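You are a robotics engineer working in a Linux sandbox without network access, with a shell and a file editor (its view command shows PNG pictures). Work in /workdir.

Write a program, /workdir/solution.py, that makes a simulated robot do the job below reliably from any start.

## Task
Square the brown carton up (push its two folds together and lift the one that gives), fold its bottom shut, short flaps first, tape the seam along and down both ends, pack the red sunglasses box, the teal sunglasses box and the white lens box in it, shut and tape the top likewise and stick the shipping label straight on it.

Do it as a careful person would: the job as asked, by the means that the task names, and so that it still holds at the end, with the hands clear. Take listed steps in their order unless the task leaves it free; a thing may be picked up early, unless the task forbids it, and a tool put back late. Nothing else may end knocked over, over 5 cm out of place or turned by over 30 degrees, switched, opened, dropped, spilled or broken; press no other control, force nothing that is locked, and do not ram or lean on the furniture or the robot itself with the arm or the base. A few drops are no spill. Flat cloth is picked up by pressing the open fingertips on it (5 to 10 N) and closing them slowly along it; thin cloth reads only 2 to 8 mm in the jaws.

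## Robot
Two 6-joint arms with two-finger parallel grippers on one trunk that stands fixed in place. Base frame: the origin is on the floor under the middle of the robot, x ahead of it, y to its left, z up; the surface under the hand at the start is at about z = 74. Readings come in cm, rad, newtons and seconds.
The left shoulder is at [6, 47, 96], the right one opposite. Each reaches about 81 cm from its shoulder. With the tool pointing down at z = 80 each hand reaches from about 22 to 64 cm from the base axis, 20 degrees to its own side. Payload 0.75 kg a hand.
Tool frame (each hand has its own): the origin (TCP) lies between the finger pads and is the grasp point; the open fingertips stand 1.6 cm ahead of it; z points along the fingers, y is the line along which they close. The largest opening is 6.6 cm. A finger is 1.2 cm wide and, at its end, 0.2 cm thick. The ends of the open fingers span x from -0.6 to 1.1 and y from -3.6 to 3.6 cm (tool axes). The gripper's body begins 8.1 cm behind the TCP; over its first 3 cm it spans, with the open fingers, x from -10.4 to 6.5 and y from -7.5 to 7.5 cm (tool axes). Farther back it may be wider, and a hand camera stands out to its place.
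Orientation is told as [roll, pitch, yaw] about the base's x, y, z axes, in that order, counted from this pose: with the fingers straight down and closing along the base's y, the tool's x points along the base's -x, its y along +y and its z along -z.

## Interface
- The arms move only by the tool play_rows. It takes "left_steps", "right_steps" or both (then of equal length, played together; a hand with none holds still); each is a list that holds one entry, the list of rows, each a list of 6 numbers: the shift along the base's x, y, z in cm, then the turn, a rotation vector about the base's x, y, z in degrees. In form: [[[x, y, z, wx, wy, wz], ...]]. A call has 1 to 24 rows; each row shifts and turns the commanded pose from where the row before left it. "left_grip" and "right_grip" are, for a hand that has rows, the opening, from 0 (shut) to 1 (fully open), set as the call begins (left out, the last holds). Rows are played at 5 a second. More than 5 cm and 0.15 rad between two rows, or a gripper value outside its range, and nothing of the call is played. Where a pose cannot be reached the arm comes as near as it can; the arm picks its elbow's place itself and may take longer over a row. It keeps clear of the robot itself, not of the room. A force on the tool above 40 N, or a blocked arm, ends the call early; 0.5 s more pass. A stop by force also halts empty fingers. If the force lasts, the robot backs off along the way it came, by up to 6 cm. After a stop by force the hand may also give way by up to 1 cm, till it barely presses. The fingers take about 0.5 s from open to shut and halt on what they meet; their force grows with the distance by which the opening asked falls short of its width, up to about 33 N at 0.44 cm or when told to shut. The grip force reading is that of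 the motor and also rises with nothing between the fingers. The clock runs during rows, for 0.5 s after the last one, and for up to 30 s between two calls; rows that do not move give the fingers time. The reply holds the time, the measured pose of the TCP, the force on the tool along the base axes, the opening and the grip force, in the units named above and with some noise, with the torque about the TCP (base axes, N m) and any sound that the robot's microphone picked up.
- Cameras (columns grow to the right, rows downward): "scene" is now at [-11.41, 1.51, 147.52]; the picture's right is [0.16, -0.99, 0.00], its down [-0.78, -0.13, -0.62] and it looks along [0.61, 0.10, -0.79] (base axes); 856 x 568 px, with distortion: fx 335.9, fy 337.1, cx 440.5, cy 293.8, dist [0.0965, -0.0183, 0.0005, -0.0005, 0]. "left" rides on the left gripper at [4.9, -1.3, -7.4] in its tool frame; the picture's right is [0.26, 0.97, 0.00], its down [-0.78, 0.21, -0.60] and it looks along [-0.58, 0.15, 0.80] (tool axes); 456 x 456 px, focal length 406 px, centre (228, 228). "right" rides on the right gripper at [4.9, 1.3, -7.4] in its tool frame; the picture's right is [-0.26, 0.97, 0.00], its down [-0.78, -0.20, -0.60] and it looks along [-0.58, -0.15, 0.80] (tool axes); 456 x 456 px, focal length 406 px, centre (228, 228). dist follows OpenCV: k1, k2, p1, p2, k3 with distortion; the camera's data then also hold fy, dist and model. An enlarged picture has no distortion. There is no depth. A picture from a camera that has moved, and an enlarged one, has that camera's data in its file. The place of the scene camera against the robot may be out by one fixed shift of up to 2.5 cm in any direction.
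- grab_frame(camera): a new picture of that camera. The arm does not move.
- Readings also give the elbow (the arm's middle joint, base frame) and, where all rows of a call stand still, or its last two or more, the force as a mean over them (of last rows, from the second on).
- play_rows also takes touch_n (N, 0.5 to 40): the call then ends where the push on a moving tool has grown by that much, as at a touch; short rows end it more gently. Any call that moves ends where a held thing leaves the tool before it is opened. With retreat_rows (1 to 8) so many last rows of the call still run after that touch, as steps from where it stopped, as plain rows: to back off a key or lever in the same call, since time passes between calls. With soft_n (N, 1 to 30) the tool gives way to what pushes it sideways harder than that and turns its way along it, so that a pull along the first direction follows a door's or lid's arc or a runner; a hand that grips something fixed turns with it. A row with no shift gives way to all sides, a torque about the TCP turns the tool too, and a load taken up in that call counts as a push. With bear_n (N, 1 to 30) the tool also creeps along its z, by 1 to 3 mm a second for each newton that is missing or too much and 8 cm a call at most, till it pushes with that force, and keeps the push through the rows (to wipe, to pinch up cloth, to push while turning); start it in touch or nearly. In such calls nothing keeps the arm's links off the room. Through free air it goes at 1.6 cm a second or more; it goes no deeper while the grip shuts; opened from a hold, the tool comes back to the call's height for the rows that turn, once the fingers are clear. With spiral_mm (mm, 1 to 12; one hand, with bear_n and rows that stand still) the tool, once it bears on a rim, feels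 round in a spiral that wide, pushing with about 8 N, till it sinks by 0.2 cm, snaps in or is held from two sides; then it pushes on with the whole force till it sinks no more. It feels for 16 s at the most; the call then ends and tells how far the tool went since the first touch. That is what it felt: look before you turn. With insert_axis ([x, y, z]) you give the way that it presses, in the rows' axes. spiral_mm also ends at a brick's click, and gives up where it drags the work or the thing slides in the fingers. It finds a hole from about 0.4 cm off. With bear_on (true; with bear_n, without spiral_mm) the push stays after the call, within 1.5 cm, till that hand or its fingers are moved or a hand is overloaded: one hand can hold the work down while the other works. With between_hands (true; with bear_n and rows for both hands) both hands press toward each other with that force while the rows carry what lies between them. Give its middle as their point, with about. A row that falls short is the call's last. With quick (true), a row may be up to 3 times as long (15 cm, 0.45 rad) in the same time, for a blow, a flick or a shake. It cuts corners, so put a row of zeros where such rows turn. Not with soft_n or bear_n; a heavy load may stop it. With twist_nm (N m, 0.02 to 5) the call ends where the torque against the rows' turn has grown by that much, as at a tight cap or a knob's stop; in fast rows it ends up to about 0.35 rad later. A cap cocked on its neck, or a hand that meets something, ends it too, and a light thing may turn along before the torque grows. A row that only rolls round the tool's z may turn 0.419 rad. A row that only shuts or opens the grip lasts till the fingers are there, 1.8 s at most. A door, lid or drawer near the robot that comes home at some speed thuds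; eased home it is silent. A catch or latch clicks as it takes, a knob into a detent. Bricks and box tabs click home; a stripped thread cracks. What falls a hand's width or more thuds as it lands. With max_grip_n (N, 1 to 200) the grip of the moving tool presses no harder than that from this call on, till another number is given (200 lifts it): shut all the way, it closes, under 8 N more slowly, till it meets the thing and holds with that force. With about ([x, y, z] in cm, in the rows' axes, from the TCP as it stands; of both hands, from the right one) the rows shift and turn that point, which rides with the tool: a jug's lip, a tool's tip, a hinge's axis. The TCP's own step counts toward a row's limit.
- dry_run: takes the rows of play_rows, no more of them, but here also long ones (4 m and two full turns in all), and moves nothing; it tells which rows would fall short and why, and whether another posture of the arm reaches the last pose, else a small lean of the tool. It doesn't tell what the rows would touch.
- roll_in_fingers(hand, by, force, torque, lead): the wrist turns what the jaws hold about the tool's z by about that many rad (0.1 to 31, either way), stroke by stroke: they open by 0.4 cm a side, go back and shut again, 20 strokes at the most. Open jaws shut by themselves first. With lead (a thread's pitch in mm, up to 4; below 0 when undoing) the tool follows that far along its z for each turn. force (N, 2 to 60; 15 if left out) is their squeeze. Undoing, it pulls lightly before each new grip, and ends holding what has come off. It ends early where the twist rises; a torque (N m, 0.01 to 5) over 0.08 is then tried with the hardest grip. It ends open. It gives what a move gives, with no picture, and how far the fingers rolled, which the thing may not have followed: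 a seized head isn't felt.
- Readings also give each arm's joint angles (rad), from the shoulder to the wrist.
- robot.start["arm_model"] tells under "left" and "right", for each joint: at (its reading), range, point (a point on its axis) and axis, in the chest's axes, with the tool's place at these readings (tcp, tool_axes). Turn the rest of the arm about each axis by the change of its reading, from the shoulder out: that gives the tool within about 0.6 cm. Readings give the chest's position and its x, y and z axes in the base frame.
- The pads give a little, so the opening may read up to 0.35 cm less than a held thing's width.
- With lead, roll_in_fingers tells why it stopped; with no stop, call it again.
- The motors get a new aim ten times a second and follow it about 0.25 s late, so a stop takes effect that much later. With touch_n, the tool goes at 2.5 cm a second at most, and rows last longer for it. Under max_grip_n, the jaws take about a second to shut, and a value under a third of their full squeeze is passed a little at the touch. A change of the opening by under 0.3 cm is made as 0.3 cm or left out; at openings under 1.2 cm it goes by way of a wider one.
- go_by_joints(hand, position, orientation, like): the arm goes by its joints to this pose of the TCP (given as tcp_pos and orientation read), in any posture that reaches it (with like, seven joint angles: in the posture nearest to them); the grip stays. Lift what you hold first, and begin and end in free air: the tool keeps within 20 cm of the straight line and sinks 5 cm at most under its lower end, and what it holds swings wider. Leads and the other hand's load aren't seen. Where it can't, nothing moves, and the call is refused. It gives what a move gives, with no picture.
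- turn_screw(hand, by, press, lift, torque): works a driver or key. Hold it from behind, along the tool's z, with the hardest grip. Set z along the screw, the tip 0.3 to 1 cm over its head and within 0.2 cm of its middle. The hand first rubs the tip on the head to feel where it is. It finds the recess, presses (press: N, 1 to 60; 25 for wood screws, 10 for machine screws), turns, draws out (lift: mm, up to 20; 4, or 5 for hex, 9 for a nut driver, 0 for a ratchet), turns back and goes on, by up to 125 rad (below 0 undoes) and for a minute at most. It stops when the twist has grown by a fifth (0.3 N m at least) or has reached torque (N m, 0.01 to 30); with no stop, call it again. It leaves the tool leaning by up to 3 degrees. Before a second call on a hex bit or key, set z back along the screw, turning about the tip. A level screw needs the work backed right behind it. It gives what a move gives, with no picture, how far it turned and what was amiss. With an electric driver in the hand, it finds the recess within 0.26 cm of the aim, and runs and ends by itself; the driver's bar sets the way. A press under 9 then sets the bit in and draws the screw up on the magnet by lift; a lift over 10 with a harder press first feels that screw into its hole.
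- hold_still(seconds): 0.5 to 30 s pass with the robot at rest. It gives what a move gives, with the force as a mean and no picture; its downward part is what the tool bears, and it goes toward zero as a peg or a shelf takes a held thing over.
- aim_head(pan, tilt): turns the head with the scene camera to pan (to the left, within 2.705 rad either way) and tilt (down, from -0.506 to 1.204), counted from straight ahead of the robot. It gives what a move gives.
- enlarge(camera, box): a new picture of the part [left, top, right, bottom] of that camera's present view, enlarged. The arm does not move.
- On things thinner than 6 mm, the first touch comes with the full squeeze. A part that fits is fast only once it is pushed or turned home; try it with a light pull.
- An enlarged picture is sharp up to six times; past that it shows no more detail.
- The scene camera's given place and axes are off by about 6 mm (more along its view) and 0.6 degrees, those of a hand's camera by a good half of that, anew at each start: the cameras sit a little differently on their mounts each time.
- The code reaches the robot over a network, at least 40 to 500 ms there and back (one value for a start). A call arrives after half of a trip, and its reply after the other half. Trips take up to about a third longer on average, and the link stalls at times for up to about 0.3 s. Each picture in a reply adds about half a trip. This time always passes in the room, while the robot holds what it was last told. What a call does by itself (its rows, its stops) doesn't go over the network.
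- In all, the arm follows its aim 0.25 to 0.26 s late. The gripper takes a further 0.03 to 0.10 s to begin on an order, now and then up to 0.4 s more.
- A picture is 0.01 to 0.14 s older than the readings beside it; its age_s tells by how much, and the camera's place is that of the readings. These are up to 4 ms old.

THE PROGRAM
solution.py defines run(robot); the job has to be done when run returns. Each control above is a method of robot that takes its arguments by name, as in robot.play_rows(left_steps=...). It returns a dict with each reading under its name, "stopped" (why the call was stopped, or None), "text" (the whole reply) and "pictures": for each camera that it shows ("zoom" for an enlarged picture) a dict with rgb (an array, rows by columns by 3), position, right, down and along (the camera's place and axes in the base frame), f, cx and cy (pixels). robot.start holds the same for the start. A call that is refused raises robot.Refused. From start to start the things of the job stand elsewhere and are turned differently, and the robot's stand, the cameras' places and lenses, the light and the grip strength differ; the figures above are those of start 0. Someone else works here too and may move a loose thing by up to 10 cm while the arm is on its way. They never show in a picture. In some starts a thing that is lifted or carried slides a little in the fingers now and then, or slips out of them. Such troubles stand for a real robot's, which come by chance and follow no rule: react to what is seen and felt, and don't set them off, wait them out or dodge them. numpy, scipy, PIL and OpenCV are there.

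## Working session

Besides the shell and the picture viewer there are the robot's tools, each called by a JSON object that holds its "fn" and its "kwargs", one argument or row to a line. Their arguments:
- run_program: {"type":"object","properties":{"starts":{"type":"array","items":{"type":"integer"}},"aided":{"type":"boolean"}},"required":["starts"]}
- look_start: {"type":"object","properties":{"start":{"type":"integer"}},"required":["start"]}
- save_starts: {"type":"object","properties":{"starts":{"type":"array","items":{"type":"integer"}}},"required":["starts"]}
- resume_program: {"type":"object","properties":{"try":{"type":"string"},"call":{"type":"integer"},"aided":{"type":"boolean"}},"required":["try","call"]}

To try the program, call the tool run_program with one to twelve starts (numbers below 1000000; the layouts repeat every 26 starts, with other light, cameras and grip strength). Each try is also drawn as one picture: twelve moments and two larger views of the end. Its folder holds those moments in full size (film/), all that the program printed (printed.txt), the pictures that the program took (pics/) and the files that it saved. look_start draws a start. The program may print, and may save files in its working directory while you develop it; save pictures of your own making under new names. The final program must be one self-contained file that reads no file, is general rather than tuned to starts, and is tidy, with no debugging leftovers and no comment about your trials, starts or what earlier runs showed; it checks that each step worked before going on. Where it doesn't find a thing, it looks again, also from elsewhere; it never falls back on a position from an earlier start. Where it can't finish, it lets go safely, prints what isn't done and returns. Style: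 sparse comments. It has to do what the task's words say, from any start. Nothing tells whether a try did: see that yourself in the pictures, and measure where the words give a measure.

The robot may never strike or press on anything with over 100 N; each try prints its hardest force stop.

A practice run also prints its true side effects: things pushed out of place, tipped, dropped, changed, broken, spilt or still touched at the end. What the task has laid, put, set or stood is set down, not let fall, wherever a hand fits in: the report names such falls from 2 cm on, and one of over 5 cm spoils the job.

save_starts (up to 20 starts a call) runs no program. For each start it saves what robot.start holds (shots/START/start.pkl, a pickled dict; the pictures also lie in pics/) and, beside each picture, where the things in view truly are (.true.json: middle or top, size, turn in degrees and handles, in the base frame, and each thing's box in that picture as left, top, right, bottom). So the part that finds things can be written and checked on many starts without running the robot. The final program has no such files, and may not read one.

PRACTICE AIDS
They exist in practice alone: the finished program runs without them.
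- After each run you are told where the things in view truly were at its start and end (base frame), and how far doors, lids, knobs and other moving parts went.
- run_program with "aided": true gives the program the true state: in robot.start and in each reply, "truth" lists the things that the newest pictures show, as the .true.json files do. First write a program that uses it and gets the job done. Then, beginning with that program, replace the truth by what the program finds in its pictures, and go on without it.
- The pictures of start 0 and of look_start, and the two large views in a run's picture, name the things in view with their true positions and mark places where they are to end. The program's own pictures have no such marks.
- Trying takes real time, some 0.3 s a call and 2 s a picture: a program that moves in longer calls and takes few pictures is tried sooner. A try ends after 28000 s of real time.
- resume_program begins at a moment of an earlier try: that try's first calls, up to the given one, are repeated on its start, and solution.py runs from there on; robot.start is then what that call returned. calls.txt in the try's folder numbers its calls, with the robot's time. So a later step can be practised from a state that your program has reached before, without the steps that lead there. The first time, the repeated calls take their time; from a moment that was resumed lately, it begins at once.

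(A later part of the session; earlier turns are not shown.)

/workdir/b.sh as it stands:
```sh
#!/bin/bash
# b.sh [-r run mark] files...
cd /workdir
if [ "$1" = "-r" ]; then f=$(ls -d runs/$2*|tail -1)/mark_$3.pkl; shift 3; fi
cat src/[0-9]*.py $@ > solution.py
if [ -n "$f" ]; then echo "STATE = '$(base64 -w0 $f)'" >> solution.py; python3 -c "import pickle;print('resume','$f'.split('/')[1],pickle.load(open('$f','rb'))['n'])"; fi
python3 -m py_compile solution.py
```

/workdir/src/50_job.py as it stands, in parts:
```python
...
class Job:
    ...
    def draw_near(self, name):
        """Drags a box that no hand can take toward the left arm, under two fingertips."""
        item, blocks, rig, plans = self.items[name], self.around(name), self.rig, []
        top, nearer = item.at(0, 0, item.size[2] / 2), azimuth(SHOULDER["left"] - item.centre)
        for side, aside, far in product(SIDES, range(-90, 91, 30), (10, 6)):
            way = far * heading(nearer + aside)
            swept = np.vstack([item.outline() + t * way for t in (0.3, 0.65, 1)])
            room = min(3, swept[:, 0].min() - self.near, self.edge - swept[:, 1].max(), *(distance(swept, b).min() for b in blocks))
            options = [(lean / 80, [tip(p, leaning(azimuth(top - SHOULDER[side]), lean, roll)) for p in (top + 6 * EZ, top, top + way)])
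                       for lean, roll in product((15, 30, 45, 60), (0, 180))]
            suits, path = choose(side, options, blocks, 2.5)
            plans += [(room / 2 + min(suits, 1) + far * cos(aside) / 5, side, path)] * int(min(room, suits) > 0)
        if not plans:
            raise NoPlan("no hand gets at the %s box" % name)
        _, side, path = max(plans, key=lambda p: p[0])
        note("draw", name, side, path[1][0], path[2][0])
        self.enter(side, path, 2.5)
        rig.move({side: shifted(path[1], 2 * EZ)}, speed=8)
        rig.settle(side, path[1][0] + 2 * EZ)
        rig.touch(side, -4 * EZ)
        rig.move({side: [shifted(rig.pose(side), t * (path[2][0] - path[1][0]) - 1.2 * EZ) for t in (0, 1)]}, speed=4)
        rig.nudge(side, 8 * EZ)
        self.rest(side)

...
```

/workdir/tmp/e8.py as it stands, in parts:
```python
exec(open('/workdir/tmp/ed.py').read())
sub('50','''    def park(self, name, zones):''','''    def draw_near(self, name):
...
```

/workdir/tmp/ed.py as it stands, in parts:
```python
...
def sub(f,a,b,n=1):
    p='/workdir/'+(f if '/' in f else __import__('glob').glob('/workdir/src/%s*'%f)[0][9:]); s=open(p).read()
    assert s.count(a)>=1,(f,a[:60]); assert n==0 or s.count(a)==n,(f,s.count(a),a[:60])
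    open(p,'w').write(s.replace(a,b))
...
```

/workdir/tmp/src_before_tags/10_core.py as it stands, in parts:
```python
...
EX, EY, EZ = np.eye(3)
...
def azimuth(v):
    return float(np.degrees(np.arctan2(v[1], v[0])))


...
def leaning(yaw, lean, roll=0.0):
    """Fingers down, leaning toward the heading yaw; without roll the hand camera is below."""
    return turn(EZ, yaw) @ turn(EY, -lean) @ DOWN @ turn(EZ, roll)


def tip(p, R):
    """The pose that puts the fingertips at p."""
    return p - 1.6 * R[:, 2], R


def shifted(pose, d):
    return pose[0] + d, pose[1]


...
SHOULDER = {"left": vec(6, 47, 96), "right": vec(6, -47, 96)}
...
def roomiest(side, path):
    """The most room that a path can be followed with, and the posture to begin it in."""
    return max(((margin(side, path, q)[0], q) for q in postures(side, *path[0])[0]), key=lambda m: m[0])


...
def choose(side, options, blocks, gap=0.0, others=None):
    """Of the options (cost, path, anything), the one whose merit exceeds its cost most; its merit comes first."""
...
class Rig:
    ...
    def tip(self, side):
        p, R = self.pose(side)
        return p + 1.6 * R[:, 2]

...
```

```bash
cd /workdir; cat dev/slide.py; cat dev/lab2.py; wc -l src/*
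```

```text
_tape = Job.tape


def tape(self):
    if self.taped == 1 and "slid" not in self.done:
        self.done.append("slid")
        K, W = self.look(), self.station(ON_BOTTOM)
        goal = Carton(W.middle + vec(2.5, 3, 0), heading(W.yaw - 9))
        note("SLIDE to", goal.middle, goal.yaw)
        self.shift(goal)
        K = self.look()
        note("SLIDE to", W.middle, W.yaw)
        self.shift(W)
        return False
    return _tape(self)


Job.tape = tape


def run(robot):
    j = Job(Logged(robot))
    j.calibrate()
    j.prepare()
    for name in ("white", "red"):
        j.find_boxes()
        was = j.items[name]
        try:
            j.draw_near(name)
        except Trouble as t:
            print(name, t)
            j.let_go()
        j.find_boxes()
        now = j.items[name]
        print(name, was.centre.round(1), round(was.yaw), "->", now.centre.round(1), round(now.yaw), now.size)
   483 src/10_core.py
   252 src/20_things.py
   272 src/30_sight.py
   322 src/40_eye.py
   719 src/50_job.py
   249 src/60_tape.py
    99 src/70_label.py
   291 src/80_run.py
   139 src/base.py
  2826 total
```

```bash
cd /workdir && cat src/10_core.py
```

```text
"""Squares up a carton, shuts and tapes it, packs it and labels it. Lengths are in cm, angles in degrees."""
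from contextlib import suppress
from itertools import product

import cv2
import numpy as np
from scipy import ndimage
from scipy.optimize import least_squares, minimize
from scipy.spatial.transform import Rotation

TABLE, TABLE_DEPTH = 74.0, 70.0
EX, EY, EZ = np.eye(3)
DOWN = np.diag([-1.0, 1.0, -1.0])
SIDES = ("left", "right")
OPEN, NO_LOAD = 6.6, np.zeros((0, 4))


class Trouble(Exception):
    """A step did not work."""


class Slipped(Trouble):
    """A thing has left the fingers."""


class NoWay(Trouble):
    """An arm can't get there."""


class NoPlan(NoWay):
    """A move was not begun."""


class Short(NoWay):
    """A move ended at the limit of the arm's reach."""


def first_of(action, choices):
    """Does an action with the first of the choices for which there is a plan."""
    for choice in choices[:-1]:
        with suppress(NoPlan):
            return action(*choice)
    return action(*choices[-1])


# ---------------------------------------------------------------- geometry

def vec(*v):
    return np.array(v, float)


def norm(v):
    return float(np.linalg.norm(v))


def unit(v):
    return np.asarray(v, float) / (norm(v) + 1e-12)


def sin(deg):
    return np.sin(np.radians(deg))


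def cos(deg):
    return np.cos(np.radians(deg))


def spin(w):
    return cv2.Rodrigues(np.radians(np.asarray(w, float)))[0]


def turn(axis, deg):
    return spin(unit(axis) * deg)


def rotvec(R):
    return np.degrees(Rotation.from_matrix(R).as_rotvec())


def wrap(a, period=360.0):
    return (a + period / 2) % period - period / 2


def heading(deg):
    return vec(cos(deg), sin(deg), 0)


def azimuth(v):
    return float(np.degrees(np.arctan2(v[1], v[0])))


def level(p, z):
    return vec(p[0], p[1], z)


def tool(z, y):
    """Tool axes with the fingers along z, closing as nearly as possible along y."""
    z = unit(z)
    y = unit(y - z * np.dot(y, z))
    return np.column_stack([np.cross(y, z), y, z])


def leaning(yaw, lean, roll=0.0):
    """Fingers down, leaning toward the heading yaw; without roll the hand camera is below."""
    return turn(EZ, yaw) @ turn(EY, -lean) @ DOWN @ turn(EZ, roll)


def tip(p, R):
    """The pose that puts the fingertips at p."""
    return p - 1.6 * R[:, 2], R


def shifted(pose, d):
    return pose[0] + d, pose[1]


def backed(pose, d):
    return shifted(pose, -d * pose[1][:, 2])


def between(path, cm=3.0, deg=6.0):
    yield path[0]
    for (p, R), (q, S) in zip(path, path[1:]):
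        w = rotvec(S @ R.T)
        n = int(max(norm(q - p) / cm, norm(w) / deg)) + 1
        for t in np.arange(1, n + 1) / n:
            yield p + t * (q - p), spin(t * w) @ R


# ---------------------------------------------------------------- the arms

SHOULDER = {"left": vec(6, 47, 96), "right": vec(6, -47, 96)}
UPPER, FORE, HAND, CRANK = 30.594, 30.0, 20.0, 11.31
LIMITS = np.array([[-175, 175], [-104, 70], [16, 178], [-175, 175], [-105, 126], [-175, 175]], float)
SENSE = {"left": vec(-1, 1, 1, -1, 1, -1), "right": np.ones(6)}
FLANGE = np.array([[0, 0, -1.0], [0, 1, 0], [1, 0, 0]])


def elbow(side, q):
    return SHOULDER[side] + UPPER * (heading(q[0]) * sin(q[1] + CRANK) + EZ * cos(q[1] + CRANK))


def forearm(q):
    return turn(EZ, q[0]) @ turn(EY, q[1] + q[2] - 90)


def reached(side, q):
    F = forearm(q)
    R = F @ turn(EX, q[3]) @ turn(EY, q[4]) @ turn(EX, q[5]) @ FLANGE.T
    return elbow(side, q) + FORE * F[:, 0] + HAND * R[:, 2], R


def postures(side, p, R):
    """The two elbow-up sets of joint angles of a pose, and the reach that is left."""
    w = p - HAND * R[:, 2] - SHOULDER[side]
    d = norm(w)
    bend = np.degrees(np.arccos(np.clip((d * d - UPPER ** 2 - FORE ** 2) / (2 * UPPER * FORE), -1, 1)))
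    upper = np.degrees(np.arctan2(np.hypot(w[0], w[1]), w[2]) - np.arctan2(FORE * sin(bend), UPPER + FORE * cos(bend)))
    arm = [azimuth(w), upper - CRANK, bend + CRANK]
    M = forearm(arm).T @ R @ FLANGE
    a, b, c = np.degrees([np.arctan2(M[1, 0], -M[2, 0]), np.arccos(np.clip(M[0, 0], -1, 1)), np.arctan2(M[0, 1], M[0, 2])])
    return [vec(*arm, a, b, c), vec(*arm, wrap(a + 180), -b, wrap(c + 180))], UPPER + FORE - d


def within(side, p, R):
    """The pose itself, or the nearest that the arm reaches."""
    w = p - HAND * R[:, 2] - SHOULDER[side]
    return p - unit(w) * max(0.0, norm(w) - UPPER - FORE + 0.5), R


def margin(side, path, q):
    """The least room that the joints keep along a path begun in the posture q, and the last posture."""
    least = 90.0
    for p, R in between(path):
        both, spare = postures(side, p, R)
        both = [q + wrap(c - q) for c in both]
        step = [np.abs(c - q)[3:].sum() for c in both]
        q = both[int(np.argmin(step))]
        least = min(least, (q - LIMITS[:, 0]).min(), (LIMITS[:, 1] - q).min(), 10 * (spare - 0.4), 110 - min(step), abs(q[4]))
    return least, q


def roomiest(side, path):
    """The most room that a path can be followed with, and the posture to begin it in."""
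    return max(((margin(side, path, q)[0], q) for q in postures(side, *path[0])[0]), key=lambda m: m[0])


def arm_balls(side, p, R, gap=0.0, tips=False):
    """Hand and forearm as balls (x, y, z, radius); the last two centimetres of the fingers only with tips."""
    finger = [(0.3, 0.7)] * tips + [(3.2, 0.9), (5.3, 1.4), (7.6, 1.8)]
    hand = [(-0.1 * d, k * (gap / 2 + 0.8 * r), 1.6 - d, r) for k in (-1, 1) for d, r in finger]
    hand += [(x, y, -9.8, 1.8) for x in (-0.7, 0.7) for y in (-5.7, -2.9, 0, 2.9, 5.7)]
    hand += [(x, y, -10.2, 2.0) for x in (-8.4, -5.4) for y in (-0.6, 0.6)]
    hand += [(4.9, -1.3 if side == "left" else 1.3, -8.0, 1.7), (0, 0, -13.5, 3.4), (0, 0, -17, 3.4), (0, 0, -20.5, 3.6)]
    balls = np.array(hand)
    balls[:, :3] = p + balls[:, :3] @ R.T
    fore = np.linspace(p - HAND * R[:, 2], elbow(side, postures(side, p, R)[0][0]), 6)[1:]
    return np.vstack([balls, np.c_[fore, np.full(5, 3.4)]])


def block(centre, axes, size):
    return np.asarray(centre, float), np.asarray(axes, float), np.asarray(size, float) / 2


STAND = [block((-12, 0, 42), np.eye(3), (60, 200, 84))] + [block(p - 6 * EZ, np.eye(3), (13, 13, 16)) for p in SHOULDER.values()]


def distance(points, box):
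    centre, axes, half = box
    d = np.abs((points - centre) @ axes) - half
    return np.linalg.norm(np.maximum(d, 0), axis=-1) + np.minimum(d.max(-1), 0)


def clearance(balls, blocks, other=None):
    least = (balls[:, 2] - balls[:, 3] + np.where(balls[:, 3] < 1.5, 0.8, -0.5)).min() - TABLE
    for box in blocks:
        least = min(least, (distance(balls[:, :3], box) - balls[:, 3]).min())
    if other is not None:
        apart = np.linalg.norm(balls[:, None, :3] - other[:, :3], axis=2) - balls[:, None, 3] - other[:, 3]
        least = min(least, apart.min() - 2.0)
    return least


def merit(side, path, blocks, gap=0.0, others=None, floor=-9.0):
    """How well a path suits an arm, up to 2: the lesser of its clearance and a tenth of its joints' room."""
    least = min(2.0, *(postures(side, p, R)[1] - 0.4 for p, R in path))
    for i, (p, R) in enumerate(path):
        if least < floor:
            return least
        other = None if others is None else others[min(i, len(others) - 1)]
        least = min(least, clearance(arm_balls(side, p, R, gap), blocks, other))
    return least if least < floor else min(least, roomiest(side, path)[0] / 10)


def choose(side, options, blocks, gap=0.0, others=None):
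    """Of the options (cost, path, anything), the one whose merit exceeds its cost most; its merit comes first."""
    best, score = None, -np.inf
    for option in sorted(options, key=lambda o: o[0]):
        if 2.0 - option[0] <= score:
            break
        m = merit(side, option[1], blocks, gap, others, score + option[0])
        if m - option[0] - 3 * (m < 0) > score:
            best, score = (m, *option[1:]), m - option[0] - 3 * (m < 0)
    return best


class Rig:
    """Moves the arms. Readings and orders are in the motors' terms; all else is corrected for the joints' offsets."""

    def __init__(self, robot):
        self.robot, self.state = robot, robot.start
        self.order, self.lost = {s: self.reading(s) for s in SIDES}, set()
        self.offsets = dict.fromkeys(SIDES, np.zeros(6))
        self.load = dict.fromkeys(SIDES, NO_LOAD)

    def reading(self, side):
        R = Rotation.from_euler("xyz", self.state[side + "_orientation"]).as_matrix() @ DOWN
        return vec(*self.state[side + "_tcp_pos"]), R

    def angles(self, side, pose):
        return postures(side, *pose)[0][int(self.joints(side)[4] < 0)]

    def corrected(self, side, pose, way=1):
        return reached(side, self.angles(side, pose) + way * self.offsets[side])

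    def pose(self, side):
        return self.corrected(side, self.reading(side))

    @property
    def aim(self):
        return {s: self.corrected(s, self.order[s]) for s in SIDES}

    def tip(self, side):
        p, R = self.pose(side)
        return p + 1.6 * R[:, 2]

    def force(self, side):
        return vec(*self.state[side + "_wrist_force"])

    def gap(self, side):
        return self.state[side + "_finger_gap"]

    def joints(self, side):
        q = np.degrees(np.delete(self.state[side + "_joint angles"], 2))
        return q * SENSE[side] + self.offsets[side]

    def balls(self, side, pose=None, gap=None, tips=False):
        """An arm and what it holds, as it stands or at a pose."""
        p, R = pose or self.pose(side)
        load = np.c_[p + self.load[side][:, :3] @ R.T, self.load[side][:, 3]]
        return np.vstack([arm_balls(side, p, R, self.gap(side) if gap is None else gap, tips), load])

    def move(self, paths, speed=12.0, turning=35.0, gaps=None, **options):
        """Follows a pose or a list of poses with each hand named. With touch_n it tells whether it was stopped."""
        paths = {s: p if isinstance(p, list) else [p] for s, p in paths.items()}
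        rows, at = {s: [] for s in paths}, dict(self.order)
        for k in range(max(map(len, paths.values()))):
            legs = {}
            for s, path in paths.items():
                p, R = self.corrected(s, within(s, *path[min(k, len(path) - 1)]), -1)
                legs[s], at[s] = np.r_[p - at[s][0], rotvec(R @ at[s][1].T)], (p, R)
            seconds = max(max(norm(d[:3]) / speed, norm(d[3:]) / turning) for d in legs.values())
            n = max(1, int(np.ceil(5 * seconds - 1e-6)))
            for s, d in legs.items():
                rows[s] += [(d / n).tolist()] * n
        for i in range(0, max(map(len, rows.values())), 24):
            call = {s + "_steps": [r[i:i + 24]] for s, r in rows.items()}
            call.update({s + "_grip": float(np.clip(g / OPEN, 0, 1)) for s, g in (gaps or {}).items()})
            self.state = self.robot.play_rows(**call, **options)
            stop, short = self.state["stopped"] or "", "out of reach" in self.state["text"]
            if "as much as was asked" in stop and not short:
                for s in paths:
                    (p, R), (q, S) = self.order[s], at[s]
                    t = (self.reading(s)[0] - p) @ (q - p) / (norm(q - p) ** 2 + 1e-9)
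                    self.order[s] = p + t * (q - p), spin(t * rotvec(S @ R.T)) @ R
                self.lost.update(paths)
                return True
            if stop:
                raise self.mishap(stop)
            if short:
                self.lose_track(paths)
                if any(norm(self.order[s][0] - at[s][0]) > 1.5 or norm(rotvec(self.order[s][1] @ at[s][1].T)) > 9 for s in paths):
                    raise Short("a pose is out of reach")
                return False
        self.order = at
        return False

    def lose_track(self, sides):
        self.order.update({s: self.reading(s) for s in sides})
        self.lost.update(sides)

    def mishap(self, why):
        """A stop resets the orders of both hands."""
        self.lose_track(SIDES)
        for side in SIDES:
            if "left the tool" in why and side + " hand" in why:
                self.load[side] = NO_LOAD
        return (Slipped if "left the tool" in why else Trouble if "force" in why else NoWay)(why)

    def nudge(self, side, d, **options):
        return self.move({side: shifted(self.aim[side], d)}, **options)

    def grip(self, side, gap, **options):
        self.move({side: self.aim[side]}, gaps={side: gap}, **options)

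    def wait(self, seconds):
        self.state = self.robot.hold_still(seconds=seconds)

    def settle(self, side, p):
        """Takes up the lag that the joints' friction leaves."""
        lag = p - self.pose(side)[0]
        if norm(lag) > 0.15:
            with suppress(Short):
                self.nudge(side, lag * min(1.0, 1.5 / norm(lag)), speed=4)

    def touch(self, side, d, newtons=7):
        """Feels along d. Friction can pass for a touch, so a firmer push has to stop at the same place. Gives the fingertips' place."""
        end, way, last = self.tip(side) + d, unit(d), None
        for _ in range(12):
            left = (end - self.tip(side)) @ way
            if left < 0.1:
                return None
            try:
                stopped = self.nudge(side, (left + 0.6 + (last is not None)) * way, speed=2, touch_n=newtons + 5 * (last is not None))
            except Short:
                return None
            if last is not None and (self.tip(side) - last) @ way < 0.25:
                if not stopped:
                    self.nudge(side, -way * max(0, (self.aim[side][0] - self.pose(side)[0]) @ way - 0.5), speed=4)
                break
            if stopped or last is not None:
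                last = self.tip(side)
        return self.tip(side)

    def hop(self, side, q, halvings=3):
        p, R = reached(side, q - self.offsets[side])
        like = np.radians(np.insert((q - self.offsets[side]) * SENSE[side], 2, 0))
        try:
            self.state = self.robot.go_by_joints(hand=side, position=p.tolist(), like=like.tolist(),
                                                 orientation=Rotation.from_matrix(R @ DOWN).as_euler("xyz").tolist())
        except self.robot.Refused as refusal:
            if not halvings:
                raise Trouble(str(refusal))
            self.hop(side, (self.joints(side) + q) / 2, halvings - 1)
            return self.hop(side, q, halvings - 1)
        if self.state["stopped"]:
            raise self.mishap(self.state["stopped"])
        self.order[side] = p, R
        self.lost.discard(side)

    def travel(self, side, path, blocks, gap=None):
        """Goes through free air to the first pose of a path, in a posture that can follow the whole of it."""
        for _ in range(2):
            try:
                return self.route(side, path, blocks, gap)
            except NoWay:
                q = self.joints(side)
                q[1:3] += max(0, 40 - q[2]) * vec(-0.6, 1)
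                self.hop(side, np.clip(q, LIMITS[:, 0] + 8, LIMITS[:, 1] - 8))
        self.route(side, path, blocks, gap)

    def route(self, side, path, blocks, gap):
        other = self.balls(SIDES[side == "left"])

        def free(q):
            return clearance(self.balls(side, reached(side, q), gap, True), blocks, other)

        for _ in range(3):
            pose = self.pose(side)
            ways = [2.5 * way for way in (0 * EZ, EZ, -pose[1][:, 2])]
            rooms = [clearance(self.balls(side, shifted(pose, 2 * way), None, True), blocks, other) for way in ways]
            if rooms[0] > 1.2 or max(rooms) < rooms[0] + 0.5:
                break
            self.nudge(side, ways[int(np.argmax(rooms))], speed=8)
        now = self.joints(side)
        room, goal = roomiest(side, path)
        for q in postures(side, *path[0])[0]:
            if q[4] * now[4] > 0 and margin(side, path, q)[0] >= min(room, 20):
                goal = q
        gap = self.gap(side) if gap is None else gap
        if gap < self.gap(side) - 0.3 or gap > self.gap(side) + 0.3 and free(now) > 1:
            self.grip(side, gap)

        def length(a, b):
            return np.abs((b - a) * [1.6, 1.6, 1.4, 1, 1, 0.8]).max() + 1e-6

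        def rooms_along(route):
            for a, b in zip([now] + route, route):
                t = 0.0
                while t < 1:
                    room = free(a + t * (b - a))
                    yield room
                    t += np.clip(1.5 * room, 2, 7) / length(a, b)

        def raised(q, yaw, reach):
            return np.r_[yaw, postures(side, SHOULDER[side] + vec(reach, 0, 12), DOWN)[0][0][1:3], q[3:]]

        def lifted(q, height):
            p, R = reached(side, q)
            return min((q + wrap(c - q) for c in postures(side, p + height * EZ, R)[0]), key=lambda c: np.abs(c - q).sum())

        routes = [[goal]] if goal[4] * now[4] > 0 else []
        for height in (4, 8) if routes else ():
            route = [lifted(now, height), lifted(goal, height), goal]
            routes += [route] * all((LIMITS[:, 0] + 3 < q).all() and (q < LIMITS[:, 1] - 3).all() for q in route)
        for reach in (42, 34, 26):
            up, down = raised(now, now[0], reach), raised(goal, goal[0], reach)
            if goal[4] * now[4] > 0:
                routes += [[down, goal], [up, goal], [up, down, goal]]
            routes += [[up, raised(now, now[0] / 3, reach), raised(goal, now[0] / 3, reach), down, goal]]
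        needed = min(3.0, free(now) - 0.3, free(goal) - 0.3)
        dice, fixed, score, best = np.random.default_rng(0), len(routes), min(needed, 0), None
        for i in range(fixed + 200):
            if i >= fixed:
                via = np.linspace(now, goal, 5)[1:4:2] + dice.normal(size=(2, 6)) * (14, 12, 12, 25, 12, 25)
                routes.append([*np.clip(via, LIMITS[:, 0] + 8, LIMITS[:, 1] - 8), goal])
            least = needed
            for room in rooms_along(routes[i]):
                least = min(least, room)
                if least < score:
                    break
            else:
                score, best = least, routes[i]
            if best and (score >= needed or i >= fixed - 1 and score > 1):
                break
        if not best:
            raise NoWay("no free way for the %s arm" % side)
        route, poses = best, []
        pace = dict(speed=10, turning=20) if len(self.load[side]) else dict(speed=24, turning=42)
        for a, b in zip([now] + route, route):
            if a[4] * b[4] > 0 and min(abs(a[4]), abs(b[4])) > 12:
                poses += [reached(side, q) for q in np.linspace(a, b, int(length(a, b) / 7) + 2)[1:]]
                continue
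            if poses:
                self.move({side: poses}, **pace)
            poses = []
            self.hop(side, b)
        self.move({side: poses + [path[0]]}, **pace)
        if gap > self.gap(side) + 0.3:
            self.grip(side, gap)
        astray = not len(self.load[side]) and norm(self.reading(side)[0] - self.order[side][0]) > 2
        if (side in self.lost or astray) and free(goal) > 1.5:
            self.hop(side, goal)
```

```bash
cd /workdir && python3 - <<'E'
exec(open('/workdir/tmp/ed.py').read())
sub('50','''            options = [(lean / 80, [tip(p, leaning(azimuth(top - SHOULDER[side]), lean, roll)) for p in (top + 6 * EZ, top, top + way)])
                       for lean, roll in product((15, 30, 45, 60), (0, 180))]
            suits, path = choose(side, options, blocks, 2.5)
''','''            options = [(lean / 80, [tip(p, leaning(azimuth(top - SHOULDER[side]), lean, roll)) for p in (top + 6 * EZ, top, top + way)])
                       for lean, roll in product((15, 30, 45, 60), (0, 180))]
            options = [(cost + 2 * (roomiest(side, [shifted(p, -3 * EZ) for p in path])[0] < 3), path) for cost, path in options]
            suits, path = choose(side, options, blocks, 2.5)
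            suits = min(suits, roomiest(side, [shifted(p, -3 * EZ) for p in path])[0] / 10)
''')
E
cat tmp/off.py; sed -n 1,225p src/50_job.py
```

```text
import sys, glob, pickle, json, time, types
exec("".join(open(f).read() for f in sorted(glob.glob('/workdir/src/[1-8]*.py'))))
np.set_printoptions(suppress=True,precision=1,linewidth=200,legacy="1.25")
sys.path.insert(0,'/workdir/tmp'); from fake import Fake
N=[]
def note(*a): N.append(a)
def mark(*a): pass
class Planned(Exception): pass
Eye.show=lambda *a,**k:None
def job(near=22,edge=40,k=1):
    j=Job(Fake(types.SimpleNamespace(**globals()),k)); j.near,j.edge=near,edge
    def stop(*a,**k): raise Planned()
    j.approach=stop; return j
def room(f,*a):
    N.clear()
    try: f(*a)
    except Planned: pass
    except NoWay: return N[-1][1] if N and N[-1][0]=='pair' else -9
    return N[-1][1] if N[-1][0]=='pair' else N[-1][2]
def back(o):
    if isinstance(o, tuple) and len(o) == 3 and isinstance(o[0], str) and o[0] == "obj":
        x = object.__new__(globals()[o[1]]); x.__dict__.update(o[2]); return x
    return {k: back(v) for k, v in o.items()} if isinstance(o, dict) else type(o)(map(back, o)) if type(o) in (tuple, list) else o
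def from_mark(run,n):
    keep=pickle.load(open((glob.glob('/workdir/runs/%s/mark_%d.pkl'%(run,n)) or glob.glob('/workdir/runs/%s*/mark_%d.pkl'%(run,n)))[0],'rb')); j=job(); j.__dict__.update(back(keep['job'])); j.eye.__dict__.update(back(keep['eye'])); return j
def put(j,side,q):
    f=j.rig.robot; f.put(side,*reached(side,vec(*q)),vec(*q)); j.rig.state=f.st; j.rig.order[side]=j.rig.reading(side)
def shot(run,call,j,scale=0.5):
    import os,re
    d=sorted(glob.glob('/workdir/runs/%s'%run) or glob.glob('/workdir/runs/%s*'%run))[-1]
    z=sorted(glob.glob(d+'/pics/*zoom.png'),key=lambda f:int(os.path.basename(f).split('_')[0]))
    calls=[int(l.split()[0]) for l in open(d+'/log.txt') if re.match(r'\d+ enlar',l)]
    m=dict(zip(calls[::-1],z[::-1])); f=m[min(c for c in m if c>=call)]
    p=json.load(open(f[:-4]+'.json')); p['rgb']=cv2.imread(f)[:,:,::-1].copy(); return View(p,j.eye.correction,scale)
def draw(view,panels,col=(0,255,0)):
    im=view.rgb.astype(np.uint8).copy()
    for m,u,v in panels: cv2.polylines(im,[view.project(np.array([m+u+v,m+u-v,m-u-v,m-u+v])).round().astype(np.int32)],True,col,1)
    return im
def handshot(run,call,j,hand='left'):
    import os,re
    d=sorted(glob.glob('/workdir/runs/%s'%run) or glob.glob('/workdir/runs/%s*'%run))[-1]
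    z=sorted(glob.glob(d+'/pics/*%s.png'%hand),key=lambda f:int(os.path.basename(f).split('_')[0]))
    calls=[int(l.split()[0]) for l in open(d+'/log.txt') if re.match(r"\d+ grab_ \{'camera': '%s"%hand,l)]
    m=dict(zip(calls[::-1],z[::-1])); f=m[min(c for c in m if c>=call)]
    p=json.load(open(f[:-4]+'.json')); p['rgb']=cv2.imread(f)[:,:,::-1].copy(); return p
def marks(run,tag):
    return [int(l.split()[2]) for l in open(glob.glob('/workdir/runs/%s'%run)[0]+'/notes.txt') if l.split()[:2]==['MARK',tag]]


# ---------------------------------------------------------------- the job

REST = {"left": (vec(27, 52, 108), DOWN), "right": (vec(27, -52, 108), DOWN)}


def slope(R, way):
    """How far the shut fingers' face toward way overhangs (above 0) or slopes back, for each cm of height."""
    edges = np.array([(x, y, -1) for x in (0.16, -0.4) for y in (-0.45, 0.45)]) @ R.T
    return (edges @ way / np.maximum(edges[:, 2], 0.05)).max()


def leading(R, way):
    """The height of the shut fingertips' foremost corner over their lowest."""
    corners = np.array(list(product((-0.55, 0.55), (-0.125, 0.125), [0]))) @ R.T
    return corners[np.argmax(corners @ way), 2] - corners[:, 2].min()


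def footprint(carton):
    return block(level(carton.middle, TABLE), carton.axes, (28.5, 21.5, 20))


def arc(pose_at, start, end, step=12.0):
    return [pose_at(t) for t in np.linspace(start, end, int(abs(end - start) / step) + 2)[1:]]


class Job:
    def __init__(self, robot):
        self.rig = Rig(robot)
        self.eye = Eye(self.rig)
        self.near, self.edge = 17.0, 40.0
        self.carton, self.packing_place, self.label, self.label_hold, self.gun_place, self.taped = None, None, None, None, None, 0
        self.items, self.parked, self.lowered, self.packed, self.source = {}, set(), set(), set(), {}
        self.done, self.undone, self.cramped, self.seen, self.bare = [], [], False, [], np.zeros(2)

    # ------------------------------------------------------------ moving about

    def around(self, *without):
        """All that the arms have to keep clear of: the stand, the leaflet, the wall with its shelf, and the things."""
        found = [*STAND, block((self.near + 58.5, self.edge - 60, TABLE + 8), turn(EY, 20), (21, 66, 34))]
        found += [block((self.near + x + 20, 0, z), np.eye(3), (40, 300, h)) for x, z, h in ((62, 100, 120), (39, 150, 34))]
        for name, item in self.items.items():
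            if name not in without:
                found += item.blocks()
        return found + ([] if "carton" in without or self.carton is None else self.carton.blocks())

    def plan(self, side, options, blocks, gap=0.0, others=None):
        best = choose(side, options, blocks, gap, others)
        if best is None or best[0] < 0:
            raise NoPlan("the %s arm finds no way to work there" % side)
        note("plan", side, round(best[0], 2))
        return best[1] if len(best) == 2 else best[1:]

    def station(self, height):
        """Where the carton stands to be shut and taped."""
        return Carton(vec(max(PLACE[0], self.near + 11), PLACE[1], height), heading(SEAM))

    def packing_places(self):
        """Where the left hand reaches into the carton, the best first."""
        for far, ahead, yaw in ((55.5, 0, -60), (57.5, 0, -45), (57.5, 0, -80), (55.5, 4, -60), (57.5, 4, -45), (59.5, 0, -45), (59.5, 0, -60), (59.5, 4, -45)):
            x = max(33, self.near + 11) + ahead
            yield Carton(vec(x, 47 - np.sqrt(far ** 2 - (x - 6) ** 2), ON_BOTTOM), heading(yaw))

    def enter(self, side, path, gap=None):
        self.rig.travel(side, path, self.around(), gap)

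    def approach(self, paths, gap):
        """Brings the hands to the start of their paths, and makes sure that the carton is still where it was."""
        for side, path in paths.items():
            self.enter(side, path, gap)
        if self.eye.carton_moved(self.carton):
            raise Trouble("the carton has been moved")

    def expect(self, kind, angle):
        self.carton.flaps.update({flap: max(t, angle) for flap, t in self.carton.flaps.items() if flap[0] == kind})

    def pinch(self, poses):
        """Shuts the fingers on flaps while the hands go to these poses."""
        rig = self.rig
        rig.move(poses, speed=4, gaps=dict.fromkeys(poses, 0), max_grip_n=200)
        rig.move(poses)
        note("pinch", [rig.gap(side) for side in poses])
        self.eye.show("pinched")
        if min(rig.gap(side) for side in poses) < 0.1:
            raise Trouble("the fingers have missed a flap")

    def rest(self, *sides):
        for side in sides or SIDES:
            self.enter(side, [REST[side]])

    def peek(self, side, target, toward=EZ, far=32):
        """The view of a hand's camera onto a point, from about this direction."""
        k = 1 if side == "left" else -1
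        lens, sight = vec(4.9, -1.3 * k, -7.4), tool(vec(-0.58, 0.15 * k, 0.8), EY)
        options = []
        for (yaw, tilt), roll in product([(0, 0), *product(range(0, 360, 60), (0.2, 0.5))], range(0, 360, 45)):
            R = tool(-toward - tilt * heading(yaw), heading(roll))
            options.append((3 * tilt, [(target - far * R[:, 2] - R @ sight.T @ lens, R @ sight.T)]))
        self.enter(side, self.plan(side, options, self.around(), OPEN), OPEN)
        return self.eye.hand(side)

    def views(self, side, last):
        """The scene camera's view, and then others from a hand: where things were last seen, and over its half of the table."""
        yield self.eye.scene()
        for p in [*last] + [vec(self.near + x, self.edge - y, TABLE) for x, y in product((14, 34), (14, 36) if side == "left" else (92, 70))]:
            with suppress(NoWay):
                yield self.peek(side, p, far=40)

    def find(self, side, what, finder, last=()):
        for view in self.views(side, last):
            found = finder(view)
            if found:
                return found
        raise Trouble("%s isn't to be seen" % what)

    def find_gun(self):
        """Adds views until they show clearly how the gun lies."""
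        matches, last, gun = [], [], None
        for view in self.views("right", last):
            score, seen = self.eye.gun(view, self.carton, matches, last)
            last[:] = [seen.centre] if seen else last
            gun = seen if score > GUN_SURE / 4 else gun
            if score * max(1, 0.8 * len(matches)) > GUN_SURE:
                break
        if gun is None:
            raise Trouble("the tape gun isn't to be seen")
        self.items["gun"] = gun

    def find_label(self):
        self.label = self.find("left", "the label", self.eye.label_on_feeder)
        self.items["feeder"] = Item(self.label.at(1.4, 0, 0), self.label.yaw, FEEDER)

    def find_boxes(self, names=tuple(BOXES)):
        K, missing = self.carton, set(names)
        avoid = [self.items[name].block(1.5) for name in ("gun", "feeder")] + [block(K.middle, K.axes, (24, 17, 11))] * (not K.lies)

        def finder(view):
            found = self.eye.boxes(view, sorted(missing), avoid, K)
            self.items.update(found)
            missing.difference_update(found)
            return not missing

        self.find("left", "a box", finder, (self.items[name].centre for name in BOXES if name in missing and name in self.items))

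    # ------------------------------------------------------------ the boxes

    def reach_down(self, side, pose, height):
        """Lowers the open hand onto a thing; if it meets something on the way it goes back up."""
        rig = self.rig
        rig.move({side: shifted(pose, height * EZ)}, speed=6)
        rig.settle(side, pose[0] + height * EZ)
        rig.touch(side, (pose[0][2] + 0.5 - rig.pose(side)[0][2]) * EZ, 9)
        note("reach", rig.pose(side)[0] - pose[0])
        return rig.pose(side)[0][2] < pose[0][2] + 1.1

    def take(self, name, side, grasp):
        """Takes a box and lifts it. If a finger lands on its top, the hand tries a little to either side."""
        rig, item = self.rig, self.items[name]
        self.enter(side, [item.held(grasp, lift) for lift in (7, 0)], OPEN)
        for dodge in (0, 0.6, -0.6, 1.2, -1.2):
            pose = shifted(item.held(grasp), dodge * level(item.held(grasp)[1][:, 1], 0))
            down = self.reach_down(side, pose, 4.5 if dodge else 5.5)
            if dodge == 0 and self.eye.box_moved(name, item):
                break
            if down:
                rig.grip(side, 0, max_grip_n=10)
                rig.grip(side, 0)
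                note("gap", name, rig.gap(side))
                if 3.3 < rig.gap(side) < item.size[1] + 1.4:
                    rig.load[side], self.source[side] = self.items.pop(name).balls(grasp), pose
                    rig.nudge(side, 8 * EZ, speed=10)
                    return
                rig.grip(side, OPEN)
                break
            rig.nudge(side, 3 * EZ, speed=6)
        rig.nudge(side, 8 * EZ, speed=6)
        raise Trouble("the %s box isn't where it was" % name)

    def set_down(self, side, pose):
        """Lowers what the hand holds until it is borne, and lets go."""
        rig = self.rig
        rig.move({side: shifted(pose, 1.8 * EZ)}, speed=5)
        rig.touch(side, (pose[0][2] - 1.5 - rig.pose(side)[0][2]) * EZ)
        note("set down", rig.pose(side)[0] - pose[0])
        rig.grip(side, OPEN)
        rig.load[side] = NO_LOAD

    def handy(self, name, item, room=1.2, place=None):
        """Whether the left hand could take a box from there with the carton standing ready for it."""
        blocks = self.around(name, "carton") + (place or self.packing_place).blocks()
        return any(merit("left", [item.held(grasp, 7), item.held(grasp)], blocks, OPEN, floor=room) > room
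                   for grasp in (tip(-0.2 * EZ, leaning(flip, lean)) for flip in (0, 180) for lean in ((40, 30) if name == "white" else (0,))))

    def hidden(self, item, place):
        """Whether the carton, standing open at this place, would hide a box from the scene camera."""
        ray = item.centre + np.linspace(0, 0.3, 16)[:, None] * (self.eye.frame["position"] - item.centre)
        return min(distance(ray, b).min() for b in place.blocks()) < 2.5

    def give_way(self, name, keep_clear):
        """Chooses another place for packing that suits a box which can't be moved, and tells whether there is one."""
        for room, place in product((1.2, 0.6, None), self.other_places(keep_clear)):
            if room is None or self.handy(name, self.items[name], room, place):
                self.packing_place = place
                return True
        return False

    def other_places(self, keep_clear):
        """The places for packing, besides the chosen one, where none of these boxes lies."""
        now = self.packing_place
        return [place for place in self.packing_places() if norm(place.middle - now.middle) + abs(place.yaw - now.yaw) > 0.5
                and all(distance(self.items[name].outline(), footprint(place)).min() > -0.7 for name in keep_clear)]

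    def spare_places(self, name, zones, reach):
        """Free places on the table for a box, the best first."""
        item, found = self.items[name], []
        others = [b for n, i in self.items.items() if n != name for b in i.blocks()] + self.carton.blocks()
        for x, y, yaw in product(np.arange(self.near + 2, 60, 1.5), np.arange(self.edge - 2.5, -6, -1.5), range(0, 180, 15)):
            spot = Item((x, y), yaw, item.size)
            rim, far = spot.outline(), norm(spot.centre[:2] - SHOULDER["left"][:2])
            if far < reach and rim[:, 0].min() > max(self.near, 22) and rim[:, 1].max() < self.edge and all(distance(rim, b).min() > 0 for b in zones):
                room = min(distance(rim, b).min() for b in others)
                found += [(max(0, far - 50) / 6 - min(room, 3.5) - rim[:, 1].min() / 8 + rim[:, 0].max() / 30, spot)] * int(room > 1.6)
        return sorted(found, key=lambda s: s[0])
```

```bash
cd /workdir && ./b.sh dev/log.py dev/slide.py && python3 -c "import ast;ast.parse(open('solution.py').read())" && wc -l solution.py
```

```text
2817 solution.py
```

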